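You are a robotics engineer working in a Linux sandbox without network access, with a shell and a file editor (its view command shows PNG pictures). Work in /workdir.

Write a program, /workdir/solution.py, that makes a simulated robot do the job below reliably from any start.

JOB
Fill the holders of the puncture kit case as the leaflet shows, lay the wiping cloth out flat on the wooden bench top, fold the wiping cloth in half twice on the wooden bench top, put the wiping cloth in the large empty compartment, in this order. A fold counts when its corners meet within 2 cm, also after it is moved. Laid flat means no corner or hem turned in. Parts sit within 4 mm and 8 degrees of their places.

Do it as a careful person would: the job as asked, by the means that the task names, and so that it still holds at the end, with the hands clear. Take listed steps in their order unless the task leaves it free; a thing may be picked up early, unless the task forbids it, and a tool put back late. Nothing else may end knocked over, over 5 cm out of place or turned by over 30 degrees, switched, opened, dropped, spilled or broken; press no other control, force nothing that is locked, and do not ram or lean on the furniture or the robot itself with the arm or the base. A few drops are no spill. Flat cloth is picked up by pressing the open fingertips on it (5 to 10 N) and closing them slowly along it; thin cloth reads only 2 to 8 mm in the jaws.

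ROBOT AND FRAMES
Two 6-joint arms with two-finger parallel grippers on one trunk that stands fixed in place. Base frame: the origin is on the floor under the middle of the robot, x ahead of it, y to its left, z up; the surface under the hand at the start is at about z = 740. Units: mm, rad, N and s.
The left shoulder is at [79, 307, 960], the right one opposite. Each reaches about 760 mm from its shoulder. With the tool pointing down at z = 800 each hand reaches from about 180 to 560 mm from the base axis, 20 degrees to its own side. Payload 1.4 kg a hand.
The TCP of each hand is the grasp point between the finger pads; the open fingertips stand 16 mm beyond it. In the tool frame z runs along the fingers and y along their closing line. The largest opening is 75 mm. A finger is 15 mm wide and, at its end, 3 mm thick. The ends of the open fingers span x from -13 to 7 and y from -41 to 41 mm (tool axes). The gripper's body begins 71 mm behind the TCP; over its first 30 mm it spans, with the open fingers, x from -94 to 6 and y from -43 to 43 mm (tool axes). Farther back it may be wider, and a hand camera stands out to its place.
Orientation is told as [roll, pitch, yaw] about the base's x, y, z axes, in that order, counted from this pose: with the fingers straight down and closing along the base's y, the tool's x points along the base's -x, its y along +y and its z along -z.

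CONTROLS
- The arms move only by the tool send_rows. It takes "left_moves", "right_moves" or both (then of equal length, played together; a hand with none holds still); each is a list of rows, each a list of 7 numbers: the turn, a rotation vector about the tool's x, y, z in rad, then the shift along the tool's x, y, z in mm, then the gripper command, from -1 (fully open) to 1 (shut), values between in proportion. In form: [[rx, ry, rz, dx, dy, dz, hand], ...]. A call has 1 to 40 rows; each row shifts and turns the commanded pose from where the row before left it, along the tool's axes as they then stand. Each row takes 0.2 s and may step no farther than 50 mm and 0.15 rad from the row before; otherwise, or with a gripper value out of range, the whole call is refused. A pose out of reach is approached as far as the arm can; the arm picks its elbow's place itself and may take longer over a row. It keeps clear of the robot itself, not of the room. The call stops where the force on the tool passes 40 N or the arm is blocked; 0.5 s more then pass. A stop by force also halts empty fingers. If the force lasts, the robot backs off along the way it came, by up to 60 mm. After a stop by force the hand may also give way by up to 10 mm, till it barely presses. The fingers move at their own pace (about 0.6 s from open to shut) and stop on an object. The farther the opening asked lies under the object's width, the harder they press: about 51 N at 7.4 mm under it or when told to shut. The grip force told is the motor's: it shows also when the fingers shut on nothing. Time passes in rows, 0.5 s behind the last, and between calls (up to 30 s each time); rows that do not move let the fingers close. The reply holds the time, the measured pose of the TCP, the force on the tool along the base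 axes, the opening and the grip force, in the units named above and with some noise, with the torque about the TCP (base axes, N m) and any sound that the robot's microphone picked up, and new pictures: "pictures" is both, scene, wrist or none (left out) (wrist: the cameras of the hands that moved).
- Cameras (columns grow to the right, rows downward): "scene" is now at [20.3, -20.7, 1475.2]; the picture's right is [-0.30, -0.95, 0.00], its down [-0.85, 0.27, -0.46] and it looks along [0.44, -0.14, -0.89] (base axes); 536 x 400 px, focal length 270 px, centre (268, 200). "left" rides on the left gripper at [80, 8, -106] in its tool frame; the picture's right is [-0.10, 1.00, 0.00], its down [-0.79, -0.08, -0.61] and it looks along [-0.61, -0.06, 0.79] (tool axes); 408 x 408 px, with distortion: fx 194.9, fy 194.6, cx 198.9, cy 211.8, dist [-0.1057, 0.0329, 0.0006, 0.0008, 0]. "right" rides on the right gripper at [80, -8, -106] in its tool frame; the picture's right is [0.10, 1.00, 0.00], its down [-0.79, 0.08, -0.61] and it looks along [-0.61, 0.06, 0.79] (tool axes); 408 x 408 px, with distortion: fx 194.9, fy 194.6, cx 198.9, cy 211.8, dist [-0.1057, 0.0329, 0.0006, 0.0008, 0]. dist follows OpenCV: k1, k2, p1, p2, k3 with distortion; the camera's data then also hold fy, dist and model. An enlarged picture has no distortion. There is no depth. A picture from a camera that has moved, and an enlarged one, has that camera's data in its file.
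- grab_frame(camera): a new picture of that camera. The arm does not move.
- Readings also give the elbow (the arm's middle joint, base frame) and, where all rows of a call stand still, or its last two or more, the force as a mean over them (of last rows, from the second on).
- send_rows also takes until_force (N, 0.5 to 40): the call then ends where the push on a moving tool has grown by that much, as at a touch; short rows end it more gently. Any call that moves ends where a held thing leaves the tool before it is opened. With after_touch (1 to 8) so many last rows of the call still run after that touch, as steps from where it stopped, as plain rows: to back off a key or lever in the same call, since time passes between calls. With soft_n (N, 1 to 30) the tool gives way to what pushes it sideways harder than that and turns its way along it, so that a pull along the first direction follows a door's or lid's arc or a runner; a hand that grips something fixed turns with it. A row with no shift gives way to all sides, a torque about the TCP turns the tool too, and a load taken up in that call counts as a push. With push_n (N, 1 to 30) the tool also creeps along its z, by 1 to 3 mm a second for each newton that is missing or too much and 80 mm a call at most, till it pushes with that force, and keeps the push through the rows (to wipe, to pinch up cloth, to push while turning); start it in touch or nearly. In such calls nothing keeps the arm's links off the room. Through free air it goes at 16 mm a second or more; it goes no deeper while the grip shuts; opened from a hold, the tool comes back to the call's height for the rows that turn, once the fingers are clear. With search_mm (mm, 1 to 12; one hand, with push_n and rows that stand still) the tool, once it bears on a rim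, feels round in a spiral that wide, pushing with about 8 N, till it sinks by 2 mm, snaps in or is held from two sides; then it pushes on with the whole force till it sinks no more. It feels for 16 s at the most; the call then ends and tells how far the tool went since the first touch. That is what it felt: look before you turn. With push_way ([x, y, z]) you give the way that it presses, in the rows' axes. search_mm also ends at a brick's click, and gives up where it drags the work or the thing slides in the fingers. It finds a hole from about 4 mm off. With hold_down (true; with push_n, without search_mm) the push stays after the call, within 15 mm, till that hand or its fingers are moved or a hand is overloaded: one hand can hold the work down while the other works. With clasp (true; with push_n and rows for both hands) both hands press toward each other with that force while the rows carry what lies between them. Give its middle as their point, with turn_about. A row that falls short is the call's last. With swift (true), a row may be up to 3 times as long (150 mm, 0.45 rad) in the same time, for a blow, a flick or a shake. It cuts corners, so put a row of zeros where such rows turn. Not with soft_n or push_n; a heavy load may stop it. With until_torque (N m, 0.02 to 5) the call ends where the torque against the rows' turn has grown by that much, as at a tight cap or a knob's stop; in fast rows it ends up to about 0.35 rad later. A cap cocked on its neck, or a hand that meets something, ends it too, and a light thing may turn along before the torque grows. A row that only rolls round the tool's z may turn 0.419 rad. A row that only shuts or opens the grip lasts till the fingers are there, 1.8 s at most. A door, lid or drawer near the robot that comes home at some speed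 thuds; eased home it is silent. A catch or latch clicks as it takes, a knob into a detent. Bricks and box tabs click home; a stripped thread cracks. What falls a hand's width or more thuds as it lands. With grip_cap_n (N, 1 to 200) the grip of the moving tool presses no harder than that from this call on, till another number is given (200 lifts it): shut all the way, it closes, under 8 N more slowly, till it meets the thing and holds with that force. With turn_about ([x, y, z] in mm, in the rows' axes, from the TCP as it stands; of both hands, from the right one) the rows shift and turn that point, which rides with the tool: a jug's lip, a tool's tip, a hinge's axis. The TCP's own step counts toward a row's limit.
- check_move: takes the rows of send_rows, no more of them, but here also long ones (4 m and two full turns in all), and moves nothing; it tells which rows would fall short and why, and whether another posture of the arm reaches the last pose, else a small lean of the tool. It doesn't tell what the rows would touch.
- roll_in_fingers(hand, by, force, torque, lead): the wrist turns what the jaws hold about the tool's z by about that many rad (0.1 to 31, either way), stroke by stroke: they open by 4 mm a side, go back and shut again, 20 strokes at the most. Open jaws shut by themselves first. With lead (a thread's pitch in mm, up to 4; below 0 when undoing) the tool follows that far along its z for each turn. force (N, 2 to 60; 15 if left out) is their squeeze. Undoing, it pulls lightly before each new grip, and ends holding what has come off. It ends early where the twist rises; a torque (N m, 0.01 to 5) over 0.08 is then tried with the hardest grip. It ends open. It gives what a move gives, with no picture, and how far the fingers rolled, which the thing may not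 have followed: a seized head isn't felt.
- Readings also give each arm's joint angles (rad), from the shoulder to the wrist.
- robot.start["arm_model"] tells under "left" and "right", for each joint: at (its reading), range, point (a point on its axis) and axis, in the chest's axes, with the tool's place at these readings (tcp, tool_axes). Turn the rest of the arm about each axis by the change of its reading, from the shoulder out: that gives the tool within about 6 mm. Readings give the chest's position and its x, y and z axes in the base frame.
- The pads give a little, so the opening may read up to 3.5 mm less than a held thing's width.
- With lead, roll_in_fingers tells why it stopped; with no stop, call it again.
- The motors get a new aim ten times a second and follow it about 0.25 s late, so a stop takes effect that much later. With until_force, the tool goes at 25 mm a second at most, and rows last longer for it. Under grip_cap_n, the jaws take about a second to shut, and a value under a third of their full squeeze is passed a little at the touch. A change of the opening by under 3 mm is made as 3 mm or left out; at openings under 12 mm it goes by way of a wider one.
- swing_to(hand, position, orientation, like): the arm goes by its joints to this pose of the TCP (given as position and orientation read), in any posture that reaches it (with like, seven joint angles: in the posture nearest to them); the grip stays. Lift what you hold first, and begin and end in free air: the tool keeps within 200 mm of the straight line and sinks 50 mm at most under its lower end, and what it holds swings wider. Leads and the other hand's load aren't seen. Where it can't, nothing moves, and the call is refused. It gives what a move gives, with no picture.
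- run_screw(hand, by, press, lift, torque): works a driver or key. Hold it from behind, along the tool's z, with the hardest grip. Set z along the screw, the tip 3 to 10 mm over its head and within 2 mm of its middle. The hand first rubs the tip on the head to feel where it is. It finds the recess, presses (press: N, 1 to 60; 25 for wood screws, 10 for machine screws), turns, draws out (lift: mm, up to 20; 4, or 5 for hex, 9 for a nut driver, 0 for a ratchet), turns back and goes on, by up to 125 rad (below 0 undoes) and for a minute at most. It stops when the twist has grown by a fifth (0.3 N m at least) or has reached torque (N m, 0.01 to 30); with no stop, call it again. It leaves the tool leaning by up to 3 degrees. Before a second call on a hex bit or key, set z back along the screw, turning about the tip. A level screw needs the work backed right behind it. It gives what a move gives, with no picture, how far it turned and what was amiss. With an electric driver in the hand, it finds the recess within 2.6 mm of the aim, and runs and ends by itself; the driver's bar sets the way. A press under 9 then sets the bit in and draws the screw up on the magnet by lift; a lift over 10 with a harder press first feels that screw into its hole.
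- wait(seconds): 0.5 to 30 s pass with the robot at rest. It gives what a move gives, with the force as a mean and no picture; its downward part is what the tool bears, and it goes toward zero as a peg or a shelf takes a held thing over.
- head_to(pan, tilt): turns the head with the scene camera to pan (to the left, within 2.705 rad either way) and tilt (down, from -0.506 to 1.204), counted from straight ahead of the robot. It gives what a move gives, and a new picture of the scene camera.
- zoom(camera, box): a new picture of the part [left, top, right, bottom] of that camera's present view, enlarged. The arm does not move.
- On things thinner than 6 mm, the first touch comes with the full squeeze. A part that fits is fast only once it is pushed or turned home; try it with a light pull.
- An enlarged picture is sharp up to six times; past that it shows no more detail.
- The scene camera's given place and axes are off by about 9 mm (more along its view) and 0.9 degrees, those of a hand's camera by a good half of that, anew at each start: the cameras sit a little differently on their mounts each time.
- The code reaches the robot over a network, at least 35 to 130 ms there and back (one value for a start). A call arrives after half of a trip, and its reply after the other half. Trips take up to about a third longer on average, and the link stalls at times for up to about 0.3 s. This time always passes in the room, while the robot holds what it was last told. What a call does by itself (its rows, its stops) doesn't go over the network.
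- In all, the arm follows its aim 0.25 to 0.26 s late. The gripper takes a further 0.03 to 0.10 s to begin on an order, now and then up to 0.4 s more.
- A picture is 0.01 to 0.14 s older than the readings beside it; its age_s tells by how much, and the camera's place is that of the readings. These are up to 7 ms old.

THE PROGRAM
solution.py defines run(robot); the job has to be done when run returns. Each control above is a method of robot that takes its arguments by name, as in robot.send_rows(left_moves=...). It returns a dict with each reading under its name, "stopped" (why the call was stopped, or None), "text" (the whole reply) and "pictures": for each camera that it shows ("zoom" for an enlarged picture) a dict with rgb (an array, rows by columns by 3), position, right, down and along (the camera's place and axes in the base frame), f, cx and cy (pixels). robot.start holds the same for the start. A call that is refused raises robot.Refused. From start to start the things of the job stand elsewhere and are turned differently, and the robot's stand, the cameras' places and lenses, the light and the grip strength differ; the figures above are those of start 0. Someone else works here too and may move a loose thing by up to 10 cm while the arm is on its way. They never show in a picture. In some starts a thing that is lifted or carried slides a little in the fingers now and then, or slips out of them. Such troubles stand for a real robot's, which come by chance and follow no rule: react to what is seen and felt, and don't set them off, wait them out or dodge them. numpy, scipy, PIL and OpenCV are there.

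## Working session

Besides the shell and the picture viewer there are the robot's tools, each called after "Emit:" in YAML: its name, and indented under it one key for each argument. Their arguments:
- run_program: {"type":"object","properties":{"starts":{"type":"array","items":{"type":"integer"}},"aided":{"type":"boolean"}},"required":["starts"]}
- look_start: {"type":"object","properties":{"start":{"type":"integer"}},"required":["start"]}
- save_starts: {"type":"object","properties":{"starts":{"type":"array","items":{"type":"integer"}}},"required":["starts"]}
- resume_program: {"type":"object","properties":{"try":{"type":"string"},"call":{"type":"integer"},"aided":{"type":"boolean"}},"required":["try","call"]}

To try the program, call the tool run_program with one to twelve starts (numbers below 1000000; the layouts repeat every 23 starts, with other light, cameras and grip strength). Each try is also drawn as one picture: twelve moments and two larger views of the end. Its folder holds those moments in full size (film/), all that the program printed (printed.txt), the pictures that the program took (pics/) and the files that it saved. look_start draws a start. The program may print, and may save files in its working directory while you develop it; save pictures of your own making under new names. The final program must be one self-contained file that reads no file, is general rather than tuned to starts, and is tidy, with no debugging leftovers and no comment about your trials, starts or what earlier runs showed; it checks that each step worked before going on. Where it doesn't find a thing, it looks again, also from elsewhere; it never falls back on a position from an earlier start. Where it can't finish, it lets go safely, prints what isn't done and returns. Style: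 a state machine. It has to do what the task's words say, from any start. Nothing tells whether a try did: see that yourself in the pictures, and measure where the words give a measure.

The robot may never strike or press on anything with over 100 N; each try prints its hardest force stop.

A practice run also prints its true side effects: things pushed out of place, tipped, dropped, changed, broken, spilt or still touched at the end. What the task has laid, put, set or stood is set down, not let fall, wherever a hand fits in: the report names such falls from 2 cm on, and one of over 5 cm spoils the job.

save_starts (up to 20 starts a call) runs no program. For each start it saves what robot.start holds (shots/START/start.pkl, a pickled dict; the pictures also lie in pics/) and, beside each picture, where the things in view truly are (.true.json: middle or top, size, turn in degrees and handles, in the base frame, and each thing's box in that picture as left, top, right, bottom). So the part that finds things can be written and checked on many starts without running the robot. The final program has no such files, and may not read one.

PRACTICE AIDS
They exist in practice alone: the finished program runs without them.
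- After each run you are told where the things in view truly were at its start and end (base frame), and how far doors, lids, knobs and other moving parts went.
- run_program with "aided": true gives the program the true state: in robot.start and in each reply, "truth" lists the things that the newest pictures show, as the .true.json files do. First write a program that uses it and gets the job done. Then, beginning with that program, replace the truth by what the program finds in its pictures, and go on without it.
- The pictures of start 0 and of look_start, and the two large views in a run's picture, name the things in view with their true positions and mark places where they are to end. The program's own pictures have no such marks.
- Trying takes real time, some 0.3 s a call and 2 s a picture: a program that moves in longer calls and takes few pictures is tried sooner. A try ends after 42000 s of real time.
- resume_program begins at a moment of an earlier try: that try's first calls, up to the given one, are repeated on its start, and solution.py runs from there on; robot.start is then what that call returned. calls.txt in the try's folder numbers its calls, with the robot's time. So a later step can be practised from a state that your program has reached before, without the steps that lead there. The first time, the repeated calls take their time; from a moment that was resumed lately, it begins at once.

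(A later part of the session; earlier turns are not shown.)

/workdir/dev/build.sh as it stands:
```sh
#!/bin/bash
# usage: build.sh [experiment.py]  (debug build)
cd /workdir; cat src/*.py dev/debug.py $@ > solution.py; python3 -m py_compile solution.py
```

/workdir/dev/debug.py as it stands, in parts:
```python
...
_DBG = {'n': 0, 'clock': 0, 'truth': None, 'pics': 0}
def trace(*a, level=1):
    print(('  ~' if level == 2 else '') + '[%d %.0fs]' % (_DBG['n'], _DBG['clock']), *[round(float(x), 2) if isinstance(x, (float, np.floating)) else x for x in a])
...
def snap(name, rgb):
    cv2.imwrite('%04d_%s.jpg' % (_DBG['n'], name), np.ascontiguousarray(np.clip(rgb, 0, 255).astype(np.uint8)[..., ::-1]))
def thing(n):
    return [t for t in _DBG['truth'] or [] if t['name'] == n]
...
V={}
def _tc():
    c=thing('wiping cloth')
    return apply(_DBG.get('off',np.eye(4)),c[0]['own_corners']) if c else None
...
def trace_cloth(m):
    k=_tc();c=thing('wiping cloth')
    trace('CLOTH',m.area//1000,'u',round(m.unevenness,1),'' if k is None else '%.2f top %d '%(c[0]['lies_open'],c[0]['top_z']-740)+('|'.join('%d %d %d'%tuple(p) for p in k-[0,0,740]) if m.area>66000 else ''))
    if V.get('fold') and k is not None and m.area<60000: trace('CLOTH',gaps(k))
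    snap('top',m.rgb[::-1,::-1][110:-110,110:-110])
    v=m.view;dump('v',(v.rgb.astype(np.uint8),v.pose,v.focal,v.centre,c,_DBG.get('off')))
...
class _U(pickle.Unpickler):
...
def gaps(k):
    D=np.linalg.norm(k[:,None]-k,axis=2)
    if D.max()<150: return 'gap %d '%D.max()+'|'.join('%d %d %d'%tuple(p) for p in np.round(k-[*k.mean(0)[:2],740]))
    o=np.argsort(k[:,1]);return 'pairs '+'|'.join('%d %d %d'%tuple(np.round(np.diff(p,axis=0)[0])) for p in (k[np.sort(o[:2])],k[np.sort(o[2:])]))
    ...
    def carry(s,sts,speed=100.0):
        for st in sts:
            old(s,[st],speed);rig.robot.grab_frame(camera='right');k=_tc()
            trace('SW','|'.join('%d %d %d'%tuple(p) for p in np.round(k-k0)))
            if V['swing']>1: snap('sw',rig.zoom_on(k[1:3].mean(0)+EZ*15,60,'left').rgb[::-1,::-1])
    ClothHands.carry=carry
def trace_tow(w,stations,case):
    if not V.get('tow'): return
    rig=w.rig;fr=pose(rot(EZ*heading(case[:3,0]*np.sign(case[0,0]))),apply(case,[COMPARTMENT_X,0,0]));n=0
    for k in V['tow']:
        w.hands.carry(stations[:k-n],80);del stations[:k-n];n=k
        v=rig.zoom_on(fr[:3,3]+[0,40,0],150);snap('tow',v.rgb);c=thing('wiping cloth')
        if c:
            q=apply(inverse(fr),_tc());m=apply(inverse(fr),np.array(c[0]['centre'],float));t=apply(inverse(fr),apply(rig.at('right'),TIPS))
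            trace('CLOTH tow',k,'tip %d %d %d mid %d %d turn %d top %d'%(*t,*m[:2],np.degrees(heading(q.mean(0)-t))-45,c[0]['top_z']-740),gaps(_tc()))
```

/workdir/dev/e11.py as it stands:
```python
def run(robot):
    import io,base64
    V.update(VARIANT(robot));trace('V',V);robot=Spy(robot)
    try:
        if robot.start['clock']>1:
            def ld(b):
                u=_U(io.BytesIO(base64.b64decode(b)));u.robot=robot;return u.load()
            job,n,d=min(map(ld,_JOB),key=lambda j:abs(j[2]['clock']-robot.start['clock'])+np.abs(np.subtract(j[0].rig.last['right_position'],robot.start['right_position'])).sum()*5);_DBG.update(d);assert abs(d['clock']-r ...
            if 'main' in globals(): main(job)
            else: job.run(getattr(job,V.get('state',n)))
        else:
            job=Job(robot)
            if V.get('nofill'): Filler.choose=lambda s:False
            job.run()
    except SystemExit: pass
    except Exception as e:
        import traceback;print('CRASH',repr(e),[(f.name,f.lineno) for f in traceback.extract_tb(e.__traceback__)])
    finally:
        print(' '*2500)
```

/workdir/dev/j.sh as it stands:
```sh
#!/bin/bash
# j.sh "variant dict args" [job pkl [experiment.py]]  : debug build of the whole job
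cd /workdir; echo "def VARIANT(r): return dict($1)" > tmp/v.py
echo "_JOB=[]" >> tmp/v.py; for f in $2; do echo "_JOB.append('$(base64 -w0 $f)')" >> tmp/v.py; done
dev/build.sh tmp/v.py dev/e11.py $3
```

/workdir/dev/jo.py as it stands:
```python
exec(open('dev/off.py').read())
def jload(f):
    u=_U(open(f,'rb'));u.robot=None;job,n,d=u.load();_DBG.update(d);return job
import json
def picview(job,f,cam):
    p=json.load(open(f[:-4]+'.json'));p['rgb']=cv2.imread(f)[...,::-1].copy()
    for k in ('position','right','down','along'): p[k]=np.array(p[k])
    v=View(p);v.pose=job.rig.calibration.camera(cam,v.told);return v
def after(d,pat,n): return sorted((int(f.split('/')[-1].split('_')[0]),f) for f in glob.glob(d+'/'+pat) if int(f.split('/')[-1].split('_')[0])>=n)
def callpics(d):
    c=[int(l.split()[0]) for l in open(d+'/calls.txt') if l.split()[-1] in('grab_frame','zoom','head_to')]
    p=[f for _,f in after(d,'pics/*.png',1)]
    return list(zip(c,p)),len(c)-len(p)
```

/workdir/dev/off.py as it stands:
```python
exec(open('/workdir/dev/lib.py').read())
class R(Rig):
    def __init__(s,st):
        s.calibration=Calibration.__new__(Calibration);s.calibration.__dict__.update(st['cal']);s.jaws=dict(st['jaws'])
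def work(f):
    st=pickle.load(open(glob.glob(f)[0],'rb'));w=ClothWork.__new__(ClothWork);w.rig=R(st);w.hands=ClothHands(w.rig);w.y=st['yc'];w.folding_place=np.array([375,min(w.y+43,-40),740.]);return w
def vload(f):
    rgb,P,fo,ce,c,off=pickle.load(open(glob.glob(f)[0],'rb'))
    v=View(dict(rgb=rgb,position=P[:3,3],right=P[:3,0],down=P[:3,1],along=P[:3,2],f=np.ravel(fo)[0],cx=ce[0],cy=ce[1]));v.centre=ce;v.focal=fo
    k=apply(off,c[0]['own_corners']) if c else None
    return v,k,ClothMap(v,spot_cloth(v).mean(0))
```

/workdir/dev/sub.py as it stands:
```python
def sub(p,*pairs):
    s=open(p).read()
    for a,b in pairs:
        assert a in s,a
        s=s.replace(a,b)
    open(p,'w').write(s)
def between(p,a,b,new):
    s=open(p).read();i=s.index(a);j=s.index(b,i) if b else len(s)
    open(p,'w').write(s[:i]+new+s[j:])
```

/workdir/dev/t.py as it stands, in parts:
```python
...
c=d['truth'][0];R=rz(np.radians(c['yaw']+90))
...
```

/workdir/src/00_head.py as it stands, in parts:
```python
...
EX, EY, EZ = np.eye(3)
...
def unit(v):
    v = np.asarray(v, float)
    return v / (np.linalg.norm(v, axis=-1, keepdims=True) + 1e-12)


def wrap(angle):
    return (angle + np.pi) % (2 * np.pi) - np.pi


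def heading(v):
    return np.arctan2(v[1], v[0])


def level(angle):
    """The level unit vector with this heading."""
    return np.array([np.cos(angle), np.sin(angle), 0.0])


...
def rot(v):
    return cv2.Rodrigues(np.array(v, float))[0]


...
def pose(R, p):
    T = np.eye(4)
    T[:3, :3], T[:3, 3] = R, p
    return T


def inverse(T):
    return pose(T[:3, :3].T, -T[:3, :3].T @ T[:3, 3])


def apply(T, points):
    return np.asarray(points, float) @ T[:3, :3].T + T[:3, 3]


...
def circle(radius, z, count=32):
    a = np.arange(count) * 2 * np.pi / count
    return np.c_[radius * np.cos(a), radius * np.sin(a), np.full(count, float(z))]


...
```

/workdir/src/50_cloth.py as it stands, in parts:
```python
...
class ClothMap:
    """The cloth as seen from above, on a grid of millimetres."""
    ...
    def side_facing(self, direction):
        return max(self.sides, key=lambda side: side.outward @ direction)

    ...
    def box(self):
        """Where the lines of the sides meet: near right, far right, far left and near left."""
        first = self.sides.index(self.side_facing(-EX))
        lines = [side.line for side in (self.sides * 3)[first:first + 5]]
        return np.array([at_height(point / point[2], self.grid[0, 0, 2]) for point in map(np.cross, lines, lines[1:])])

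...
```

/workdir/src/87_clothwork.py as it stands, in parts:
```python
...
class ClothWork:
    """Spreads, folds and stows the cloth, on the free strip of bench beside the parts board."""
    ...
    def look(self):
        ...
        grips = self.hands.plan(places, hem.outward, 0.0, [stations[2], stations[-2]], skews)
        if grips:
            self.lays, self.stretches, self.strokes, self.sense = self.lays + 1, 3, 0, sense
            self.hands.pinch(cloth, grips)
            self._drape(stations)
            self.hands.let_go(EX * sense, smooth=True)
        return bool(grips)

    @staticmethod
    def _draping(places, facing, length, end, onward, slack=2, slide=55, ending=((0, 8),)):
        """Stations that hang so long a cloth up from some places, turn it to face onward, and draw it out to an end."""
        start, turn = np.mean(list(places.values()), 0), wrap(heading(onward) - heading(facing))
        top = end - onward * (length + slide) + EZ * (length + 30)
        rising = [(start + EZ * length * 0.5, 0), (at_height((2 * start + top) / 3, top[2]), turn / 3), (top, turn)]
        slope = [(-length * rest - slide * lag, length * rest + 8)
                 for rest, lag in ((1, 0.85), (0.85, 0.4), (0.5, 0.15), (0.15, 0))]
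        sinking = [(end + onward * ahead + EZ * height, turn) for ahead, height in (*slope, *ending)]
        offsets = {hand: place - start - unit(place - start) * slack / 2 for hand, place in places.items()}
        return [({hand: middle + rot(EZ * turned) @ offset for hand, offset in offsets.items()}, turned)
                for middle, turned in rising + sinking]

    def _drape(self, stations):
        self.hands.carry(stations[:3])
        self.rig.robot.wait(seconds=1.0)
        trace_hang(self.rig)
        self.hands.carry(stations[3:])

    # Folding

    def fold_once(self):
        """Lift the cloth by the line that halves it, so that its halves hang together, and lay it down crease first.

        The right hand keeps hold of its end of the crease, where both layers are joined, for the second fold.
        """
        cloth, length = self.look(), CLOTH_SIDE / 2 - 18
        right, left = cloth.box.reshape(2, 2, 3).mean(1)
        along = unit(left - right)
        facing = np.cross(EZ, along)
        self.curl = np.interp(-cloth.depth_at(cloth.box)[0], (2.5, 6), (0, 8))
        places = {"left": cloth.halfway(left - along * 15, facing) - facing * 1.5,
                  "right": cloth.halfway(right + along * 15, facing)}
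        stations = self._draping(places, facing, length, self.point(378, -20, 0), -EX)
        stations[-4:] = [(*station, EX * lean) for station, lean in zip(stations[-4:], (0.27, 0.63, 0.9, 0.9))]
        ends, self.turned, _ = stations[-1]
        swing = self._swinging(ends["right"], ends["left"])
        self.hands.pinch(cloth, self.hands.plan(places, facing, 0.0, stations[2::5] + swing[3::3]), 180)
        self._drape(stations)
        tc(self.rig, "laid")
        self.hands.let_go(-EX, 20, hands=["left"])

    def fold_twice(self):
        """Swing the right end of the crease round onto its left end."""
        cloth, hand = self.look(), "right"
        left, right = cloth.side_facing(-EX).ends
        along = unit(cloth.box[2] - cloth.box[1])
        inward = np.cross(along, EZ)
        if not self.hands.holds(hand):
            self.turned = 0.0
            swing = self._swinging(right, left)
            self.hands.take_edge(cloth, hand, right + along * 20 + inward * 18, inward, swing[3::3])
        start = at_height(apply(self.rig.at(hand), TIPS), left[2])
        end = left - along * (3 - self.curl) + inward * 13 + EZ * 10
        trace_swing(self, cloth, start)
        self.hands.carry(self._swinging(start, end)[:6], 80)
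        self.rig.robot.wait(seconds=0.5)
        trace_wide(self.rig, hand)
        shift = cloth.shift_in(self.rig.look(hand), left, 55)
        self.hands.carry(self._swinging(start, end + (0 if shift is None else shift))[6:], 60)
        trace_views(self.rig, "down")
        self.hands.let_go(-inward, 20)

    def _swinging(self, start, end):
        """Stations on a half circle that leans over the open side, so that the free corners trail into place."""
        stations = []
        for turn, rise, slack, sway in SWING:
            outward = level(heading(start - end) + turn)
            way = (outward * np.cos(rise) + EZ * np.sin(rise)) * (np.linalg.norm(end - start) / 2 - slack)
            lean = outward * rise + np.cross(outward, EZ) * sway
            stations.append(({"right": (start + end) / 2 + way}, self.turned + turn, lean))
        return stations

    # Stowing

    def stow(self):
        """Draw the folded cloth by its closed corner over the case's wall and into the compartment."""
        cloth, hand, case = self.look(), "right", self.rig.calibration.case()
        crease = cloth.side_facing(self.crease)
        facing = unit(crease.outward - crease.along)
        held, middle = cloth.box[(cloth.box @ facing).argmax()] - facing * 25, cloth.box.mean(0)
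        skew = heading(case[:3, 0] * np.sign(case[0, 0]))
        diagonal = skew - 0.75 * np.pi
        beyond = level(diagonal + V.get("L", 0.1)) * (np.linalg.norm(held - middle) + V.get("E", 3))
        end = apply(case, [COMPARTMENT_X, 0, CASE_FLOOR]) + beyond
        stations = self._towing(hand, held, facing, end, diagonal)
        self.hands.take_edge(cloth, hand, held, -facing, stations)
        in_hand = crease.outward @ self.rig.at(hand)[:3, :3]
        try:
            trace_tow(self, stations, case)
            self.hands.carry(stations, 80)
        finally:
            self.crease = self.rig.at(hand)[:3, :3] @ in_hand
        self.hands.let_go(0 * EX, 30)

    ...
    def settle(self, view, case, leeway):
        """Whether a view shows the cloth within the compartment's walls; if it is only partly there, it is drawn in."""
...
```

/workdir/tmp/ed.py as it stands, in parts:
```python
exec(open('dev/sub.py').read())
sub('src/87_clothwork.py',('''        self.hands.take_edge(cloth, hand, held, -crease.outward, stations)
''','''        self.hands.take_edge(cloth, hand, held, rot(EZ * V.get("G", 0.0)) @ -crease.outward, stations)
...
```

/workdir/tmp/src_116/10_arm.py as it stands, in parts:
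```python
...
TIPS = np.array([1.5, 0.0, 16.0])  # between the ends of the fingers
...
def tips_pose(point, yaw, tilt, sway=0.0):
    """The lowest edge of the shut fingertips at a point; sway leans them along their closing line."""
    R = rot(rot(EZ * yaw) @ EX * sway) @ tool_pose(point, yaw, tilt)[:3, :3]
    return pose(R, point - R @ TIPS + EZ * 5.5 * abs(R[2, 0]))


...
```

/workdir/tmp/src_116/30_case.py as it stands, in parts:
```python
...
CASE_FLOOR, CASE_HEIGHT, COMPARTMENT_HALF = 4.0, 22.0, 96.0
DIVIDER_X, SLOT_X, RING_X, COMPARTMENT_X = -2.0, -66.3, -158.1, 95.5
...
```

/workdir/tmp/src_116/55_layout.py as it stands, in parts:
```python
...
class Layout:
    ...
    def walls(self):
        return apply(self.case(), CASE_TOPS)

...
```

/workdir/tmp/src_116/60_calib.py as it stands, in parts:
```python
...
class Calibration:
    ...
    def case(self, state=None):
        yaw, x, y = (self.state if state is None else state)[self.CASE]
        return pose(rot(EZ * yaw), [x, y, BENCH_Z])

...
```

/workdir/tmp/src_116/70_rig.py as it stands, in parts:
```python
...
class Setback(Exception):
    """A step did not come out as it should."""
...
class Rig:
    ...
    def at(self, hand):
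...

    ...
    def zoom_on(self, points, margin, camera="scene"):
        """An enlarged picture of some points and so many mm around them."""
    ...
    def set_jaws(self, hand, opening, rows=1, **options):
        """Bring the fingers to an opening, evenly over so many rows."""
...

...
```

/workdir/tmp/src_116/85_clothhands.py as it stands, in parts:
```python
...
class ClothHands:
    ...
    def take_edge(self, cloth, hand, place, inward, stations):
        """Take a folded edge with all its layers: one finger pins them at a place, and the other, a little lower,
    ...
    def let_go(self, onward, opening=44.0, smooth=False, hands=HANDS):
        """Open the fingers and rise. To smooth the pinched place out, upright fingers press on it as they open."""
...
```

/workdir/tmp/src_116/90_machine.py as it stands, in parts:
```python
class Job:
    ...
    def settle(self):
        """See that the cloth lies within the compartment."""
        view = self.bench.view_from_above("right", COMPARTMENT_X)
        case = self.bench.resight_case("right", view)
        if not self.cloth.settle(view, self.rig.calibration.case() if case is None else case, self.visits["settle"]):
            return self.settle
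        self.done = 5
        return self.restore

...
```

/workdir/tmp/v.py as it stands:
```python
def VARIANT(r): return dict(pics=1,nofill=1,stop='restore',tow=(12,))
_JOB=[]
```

```bash
cd /workdir && python3 - <<'E'
exec(open('dev/sub.py').read())
between('src/87_clothwork.py','    def stow(self):',None,'''    @staticmethod
    def _compartment(case):
        """The middle of the compartment's floor, with its x axis pointing away from the robot."""
        return pose(rot(EZ * heading(case[:3, 0] * np.sign(case[0, 0]))), apply(case, [COMPARTMENT_X, 0, CASE_FLOOR]))

    def stow(self):
        """Draw the folded cloth by its closed corner over the case's wall and into the compartment."""
        cloth, hand, frame = self.look(), "right", self._compartment(self.rig.calibration.case())
        crease = cloth.side_facing(self.crease)
        facing = unit(crease.outward - crease.along)
        held = cloth.box[(cloth.box @ facing).argmax()] - facing * 25
        held[2] += CASE_FLOOR * (np.abs(apply(inverse(frame), held)).max() < COMPARTMENT_HALF)
        stations = self._towing(hand, held, facing, apply(frame, [-50, -56, 0]), heading(frame[:3, 0]) - 0.7 * np.pi)
        self.hands.take_edge(cloth, hand, held, -facing, stations)
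        in_hand = crease.outward @ self.rig.at(hand)[:3, :3]
        try:
            trace_tow(self, stations)
            self.hands.carry(stations, 80)
            place, turn = self._centring(hand, frame)
            self.hands.carry([({hand: place + EZ * 8}, stations[-1][1] + turn)], 50)
            trace_towed(self, 13)
        finally:
            self.crease = self.rig.at(hand)[:3, :3] @ in_hand
        self.hands.let_go(0 * EX, 30)

    @staticmethod
    def _towing(hand, start, facing, end, onward):
        """Stations on a curve over the wall that ends with a heading onward. The hand turns with the trailing cloth."""
        run = min(np.linalg.norm(end - start) / 2, 200)
        gate, bend = (end - level(onward) * run * share for share in (1, 1.3))
        path = [(1 - t) ** 2 * start + 2 * t * (1 - t) * bend + t ** 2 * gate for t in np.linspace(0, 1, 61)]
        path += list(np.linspace(gate, end, 61)[1:])
        tail, stations = start - facing * 95, []
        for step, point in enumerate(path):
            tail = point - unit(point - tail) * 95
            height = min(np.interp(step, (0, 40, 60, 100, 120), (12, 25, 50, 45, 12)), 12 + run / 2)
            stations.append(({hand: point + EZ * height}, wrap(heading(point - tail) - heading(facing))))
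        return stations[10::10]

    def _centring(self, hand, frame):
        """Where the held corner has to go on to, and by what turn, so that the cloth keeps farthest from the walls."""
        points = self._lying(self.rig.zoom_on(frame[:3, 3], 160), frame)
        held, last = apply(inverse(frame) @ self.rig.at(hand), TIPS) * [1, 1, 0], points[points.sum(1).argmax()]
        axis = unit(held - last)
        pivot, options = held - axis * 125, []
        for turn, pull in product(np.linspace(-0.15, 0.15, 11), range(3, 28, 4)):
            shape = np.r_[[held], last + axis * 100 + circle(100, 0, 4) @ rot(EZ * heading(axis)).T]
            moved = pivot + (shape + axis * pull - pivot) @ rot(EZ * turn).T
            reach = max(np.abs(moved).max(), np.abs(moved[0]).max() + 20)
            options.append((reach + 10 * abs(turn) + pull / 10, apply(frame, moved[0]), turn))
        trace("CLOTH centring", held, last, apply(inverse(frame), min(options, key=itemgetter(0))[1]), min(options, key=itemgetter(0))[::2])
        return min(options, key=itemgetter(0))[1:]

    @staticmethod
    def _lying(view, frame):
        """The points that the cloth covers in a view, in the compartment's frame."""
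        cloth = ClothMap(view, frame[:3, 3], 220, frame[2, 3] + 8)
        points = apply(inverse(frame), cloth.points) * [1, 1, 0]
        if cloth.area < 6000 or (np.abs(points).max(1) < 70).sum() < 1500:
            raise Setback("the cloth is not in the compartment")
        trace_cloth(cloth)
        trace("CLOTH in", "%d" % np.abs(points).max(), "%d %d" % tuple((points.min(0) + points.max(0))[:2] / 2))
        return points

    def overhang(self, view, case):
        """How far the cloth, which lies in the compartment at least in part, reaches out of it."""
        return np.abs(self._lying(view, self._compartment(case))).max() - COMPARTMENT_HALF
''')
sub('src/87_clothwork.py',("along * (3 - self.curl) + inward * 13","along * (V.get(\"over\", -3) - self.curl) + inward * V.get(\"in2\", 16)"))
sub('src/90_machine.py',('''        if not self.cloth.settle(view, self.rig.calibration.case() if case is None else case, self.visits["settle"]):
            return self.settle
''','''        leeway = 10 + 2 * self.visits["settle"]
        if self.cloth.overhang(view, self.rig.calibration.case() if case is None else case) > leeway:
            return self.stow
'''))
between('dev/debug.py','def trace_tow(',None,'''def trace_towed(w,k):
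    if not V.get('pics'): return
    rig=w.rig;fr=w._compartment(rig.calibration.case());v=rig.zoom_on(fr[:3,3]+[0,40,0],150);snap('tow',v.rgb);c=thing('wiping cloth')
    if c:
        q=apply(inverse(fr),_tc());m=apply(inverse(fr),np.array(c[0]['centre'],float));t=apply(inverse(fr),apply(rig.at('right'),TIPS))
        trace('CLOTH tow',k,'tip %d %d %d turn %d top %d'%(*t,np.degrees(heading(q.mean(0)-m))-45,c[0]['top_z']-740),gaps(_tc()))
def trace_tow(w,stations):
    if V.get('slip') and not _DBG.get('slipped'):
        _DBG['slipped']=1;k=V['slip'];k=k if isinstance(k,int) else k[int(w.rig.robot.start['left_position'][0]*10)%len(k)]
        w.hands.carry(stations[:k],80);w.rig.set_jaws('right',30.0);trace_towed(w,k);w.hands.grips.clear();raise Setback('test slip')
''')
E
grep -n -A4 "^def circle" src/*.py; grep -n "def stroke" -A3 src/85*; grep -n "stroke(" src/87*; cat tmp/t.py | head -20
```

```text
src/00_head.py:93:def circle(radius, z, count=32):
src/00_head.py-94-    a = np.arange(count) * 2 * np.pi / count
src/00_head.py-95-    return np.c_[radius * np.cos(a), radius * np.sin(a), np.full(count, float(z))]
src/00_head.py-96-
src/00_head.py-97-
119:    def stroke(self, cloth, *paths, sight=150):
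120-        """Draw the cloth along one path or two under the fingertips, which leaves no crease; False if out of reach."""
121-        self.room = 20
122-        tracks = [self._track(dict(zip(hands, paths)), off)
64:        return start[0] > 340 and self.hands.stroke(cloth, np.linspace(start, self.point(265, -20, 0), 6))
78:        return self.stretches < 6 and any(self.hands.stroke(cloth, *paths) for lack, *paths
94:        return self.strokes < 4 and self.hands.stroke(cloth, [start, start + way])
105:        return start[1] > path[-1, 1] + 30 and self.hands.stroke(cloth, path, sight=70)
import numpy as np
from scipy.interpolate import CubicHermiteSpline as C
L=lambda a:np.array([np.cos(a),np.sin(a)])
for S in (.25,.3,.35,.42):
 for sk,cx in ((-.26,95),(0,95),(.3,95),(.5,-95),(-.2,-95)):
  c=np.array([400,-380-150*abs(np.sin(sk))])+L(sk)*cx;o=L(.8*sk-.73*np.pi);e=c+o*75;s=np.array([395,-5]);f=L(-2.356);w=S*np.linalg.norm(e-s)
  t=C((0,1),(s-125*f,e-125*o),(3*w*f,3*w*o));u=np.linspace(0,1,19);d=t(u,1);d/=np.linalg.norm(d,axis=1)[:,None];p=t(u)+125*d
  st=np.diff(p,axis=0);m=d[1:]+d[:-1];a=np.degrees(np.arctan2(m[:,0]*st[:,1]-m[:,1]*st[:,0],(m*st).sum(1)))
  q=(p-c)@np.array([L(sk),L(sk+np.pi/2)]).T;k=np.nonzero(np.abs(q).max(1)>96)[0][-1]
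  print(S,sk,cx,'pull',a.max().round(),a.min().round(),a[-1].round(),'xmax',p[:,0].max().round(),'cross',q[k].round(),q[k+1].round(),np.linalg.norm(p[k:k+2]-e,axis=1).round())
```

```bash
cd /workdir; dev/j.sh "pics=1,nofill=1,stop='restore'"; cat > tmp/ov2.py <<'E'
exec(open('dev/jo.py').read())
for d in sys.argv[1:]:
    job=jload(sorted(glob.glob(d+'/*_jsettle.pkl'))[0]);n=int(sorted(glob.glob(d+'/*_tow.jpg'))[-1].split('/')[-1][:4])
    cp,dd=callpics(d);f=[p for c,p in cp if c<=n and 'zoom' in p][-1];v=picview(job,f,'scene');fr=ClothWork._compartment(job.rig.calibration.case())
    job.rig.zoom_on=lambda *a:v;job.rig.at=lambda h:tips_pose(apply(fr,[-45,-55,10]),0,0)
    trace_cloth=lambda c:0;trace=lambda *a:print(*[np.round(x,2) if not isinstance(x,str) else x for x in a]) if 'centring' in a[0] else 0
    print(d[-3:],end=' ');job.cloth._centring('right',fr)
E
python3 tmp/ov2.py runs/123_*
```

```text
150 CLOTH centring [-45. -55.   0.] [61.12 72.26  0.  ] [-55.43 -49.54   0.  ] [80.92 -0.09]
152 CLOTH centring [-45. -55.   0.] [38.23 85.03  0.  ] [-32.89 -64.62   0.  ] [100.42   0.12]
153 CLOTH centring [-45. -55.   0.] [46.11 96.73  0.  ] [-62.2  -46.49   0.  ] [92.03 -0.15]
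156 CLOTH centring [-45. -55.   0.] [80.29 64.72  0.  ] [-47.17 -57.07   0.  ] [79.04  0.  ]
157 CLOTH centring [-45. -55.   0.] [43.79 90.52  0.  ] [-62.14 -46.37   0.  ] [95.29 -0.15]
159 CLOTH centring [-45. -55.   0.] [69.37 70.97  0.  ] [-52.54 -51.89   0.  ] [75.32 -0.06]
161 CLOTH centring [-45. -55.   0.] [44.75 82.89  0.  ] [-61.88 -45.88   0.  ] [95.52 -0.15]
162 CLOTH centring [-45. -55.   0.] [49.73 84.21  0.  ] [-61.69 -45.53   0.  ] [90.34 -0.15]
163 CLOTH centring [-45. -55.   0.] [46.47 81.05  0.  ] [-61.75 -45.62   0.  ] [94.06 -0.15]
168 CLOTH centring [-45. -55.   0.] [62.97 66.55  0.  ] [-52.58 -51.97   0.  ] [79.96 -0.06]
170 CLOTH centring [-45. -55.   0.] [104.57  34.61   0.  ] [-36.51 -72.21   0.  ] [103.83   0.15]
172 CLOTH centring [-45. -55.   0.] [41.95 84.85  0.  ] [-46.58 -57.55   0.  ] [97.66  0.  ]
```

```bash
cd /workdir && python3 - <<'E'
exec(open('dev/sub.py').read())
between('src/87_clothwork.py','    def _centring(','    @staticmethod\n    def _lying','''    def _squaring(self, hand, frame):
        """Where the held corner has to go on to, and by what turn, for the cloth to lie square and off the walls."""
        points = self._lying(self.rig.zoom_on(frame[:3, 3], 160), frame)
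        held, last = apply(inverse(frame) @ self.rig.at(hand), TIPS) * [1, 1, 0], points[points.sum(1).argmax()]
        turn = np.clip(0.7 * wrap(np.pi / 4 - heading(last - held)), -0.15, 0.15)
        step = rot(EZ * heading(held - last)) @ [np.interp(last.max(), (87, 100), (3, 20)), 125 * turn, 0]
        trace("CLOTH square", held[:2], last[:2], (held + step)[:2])
        return apply(frame, np.maximum(held + step, -72)), turn

''')
sub('src/87_clothwork.py',("self._centring(","self._squaring("))
E
dev/j.sh "pics=1,nofill=1,stop='restore'"; sed -i 's/_centring/_squaring/; s/centring/square/' tmp/ov2.py; python3 tmp/ov2.py runs/123_*
```

```text
150 CLOTH square [-45. -55.] [61.12 72.26] [-52.99 -52.24]
152 CLOTH square [-45. -55.] [38.23 85.03] [-62.65 -48.  ]
153 CLOTH square [-45. -55.] [46.11 96.73] [-69.17 -58.83]
156 CLOTH square [-45. -55.] [80.29 64.72] [-45.79 -58.51]
157 CLOTH square [-45. -55.] [43.79 90.52] [-64.97 -51.72]
159 CLOTH square [-45. -55.] [69.37 70.97] [-50.14 -54.38]
161 CLOTH square [-45. -55.] [44.75 82.89] [-61.92 -47.57]
162 CLOTH square [-45. -55.] [49.73 84.21] [-60.28 -48.23]
163 CLOTH square [-45. -55.] [46.47 81.05] [-60.73 -48.04]
168 CLOTH square [-45. -55.] [62.97 66.55] [-50.86 -53.81]
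170 CLOTH square [-45. -55.] [104.57  34.61] [-52.52 -81.36]
172 CLOTH square [-45. -55.] [41.95 84.85] [-62.51 -47.65]
```

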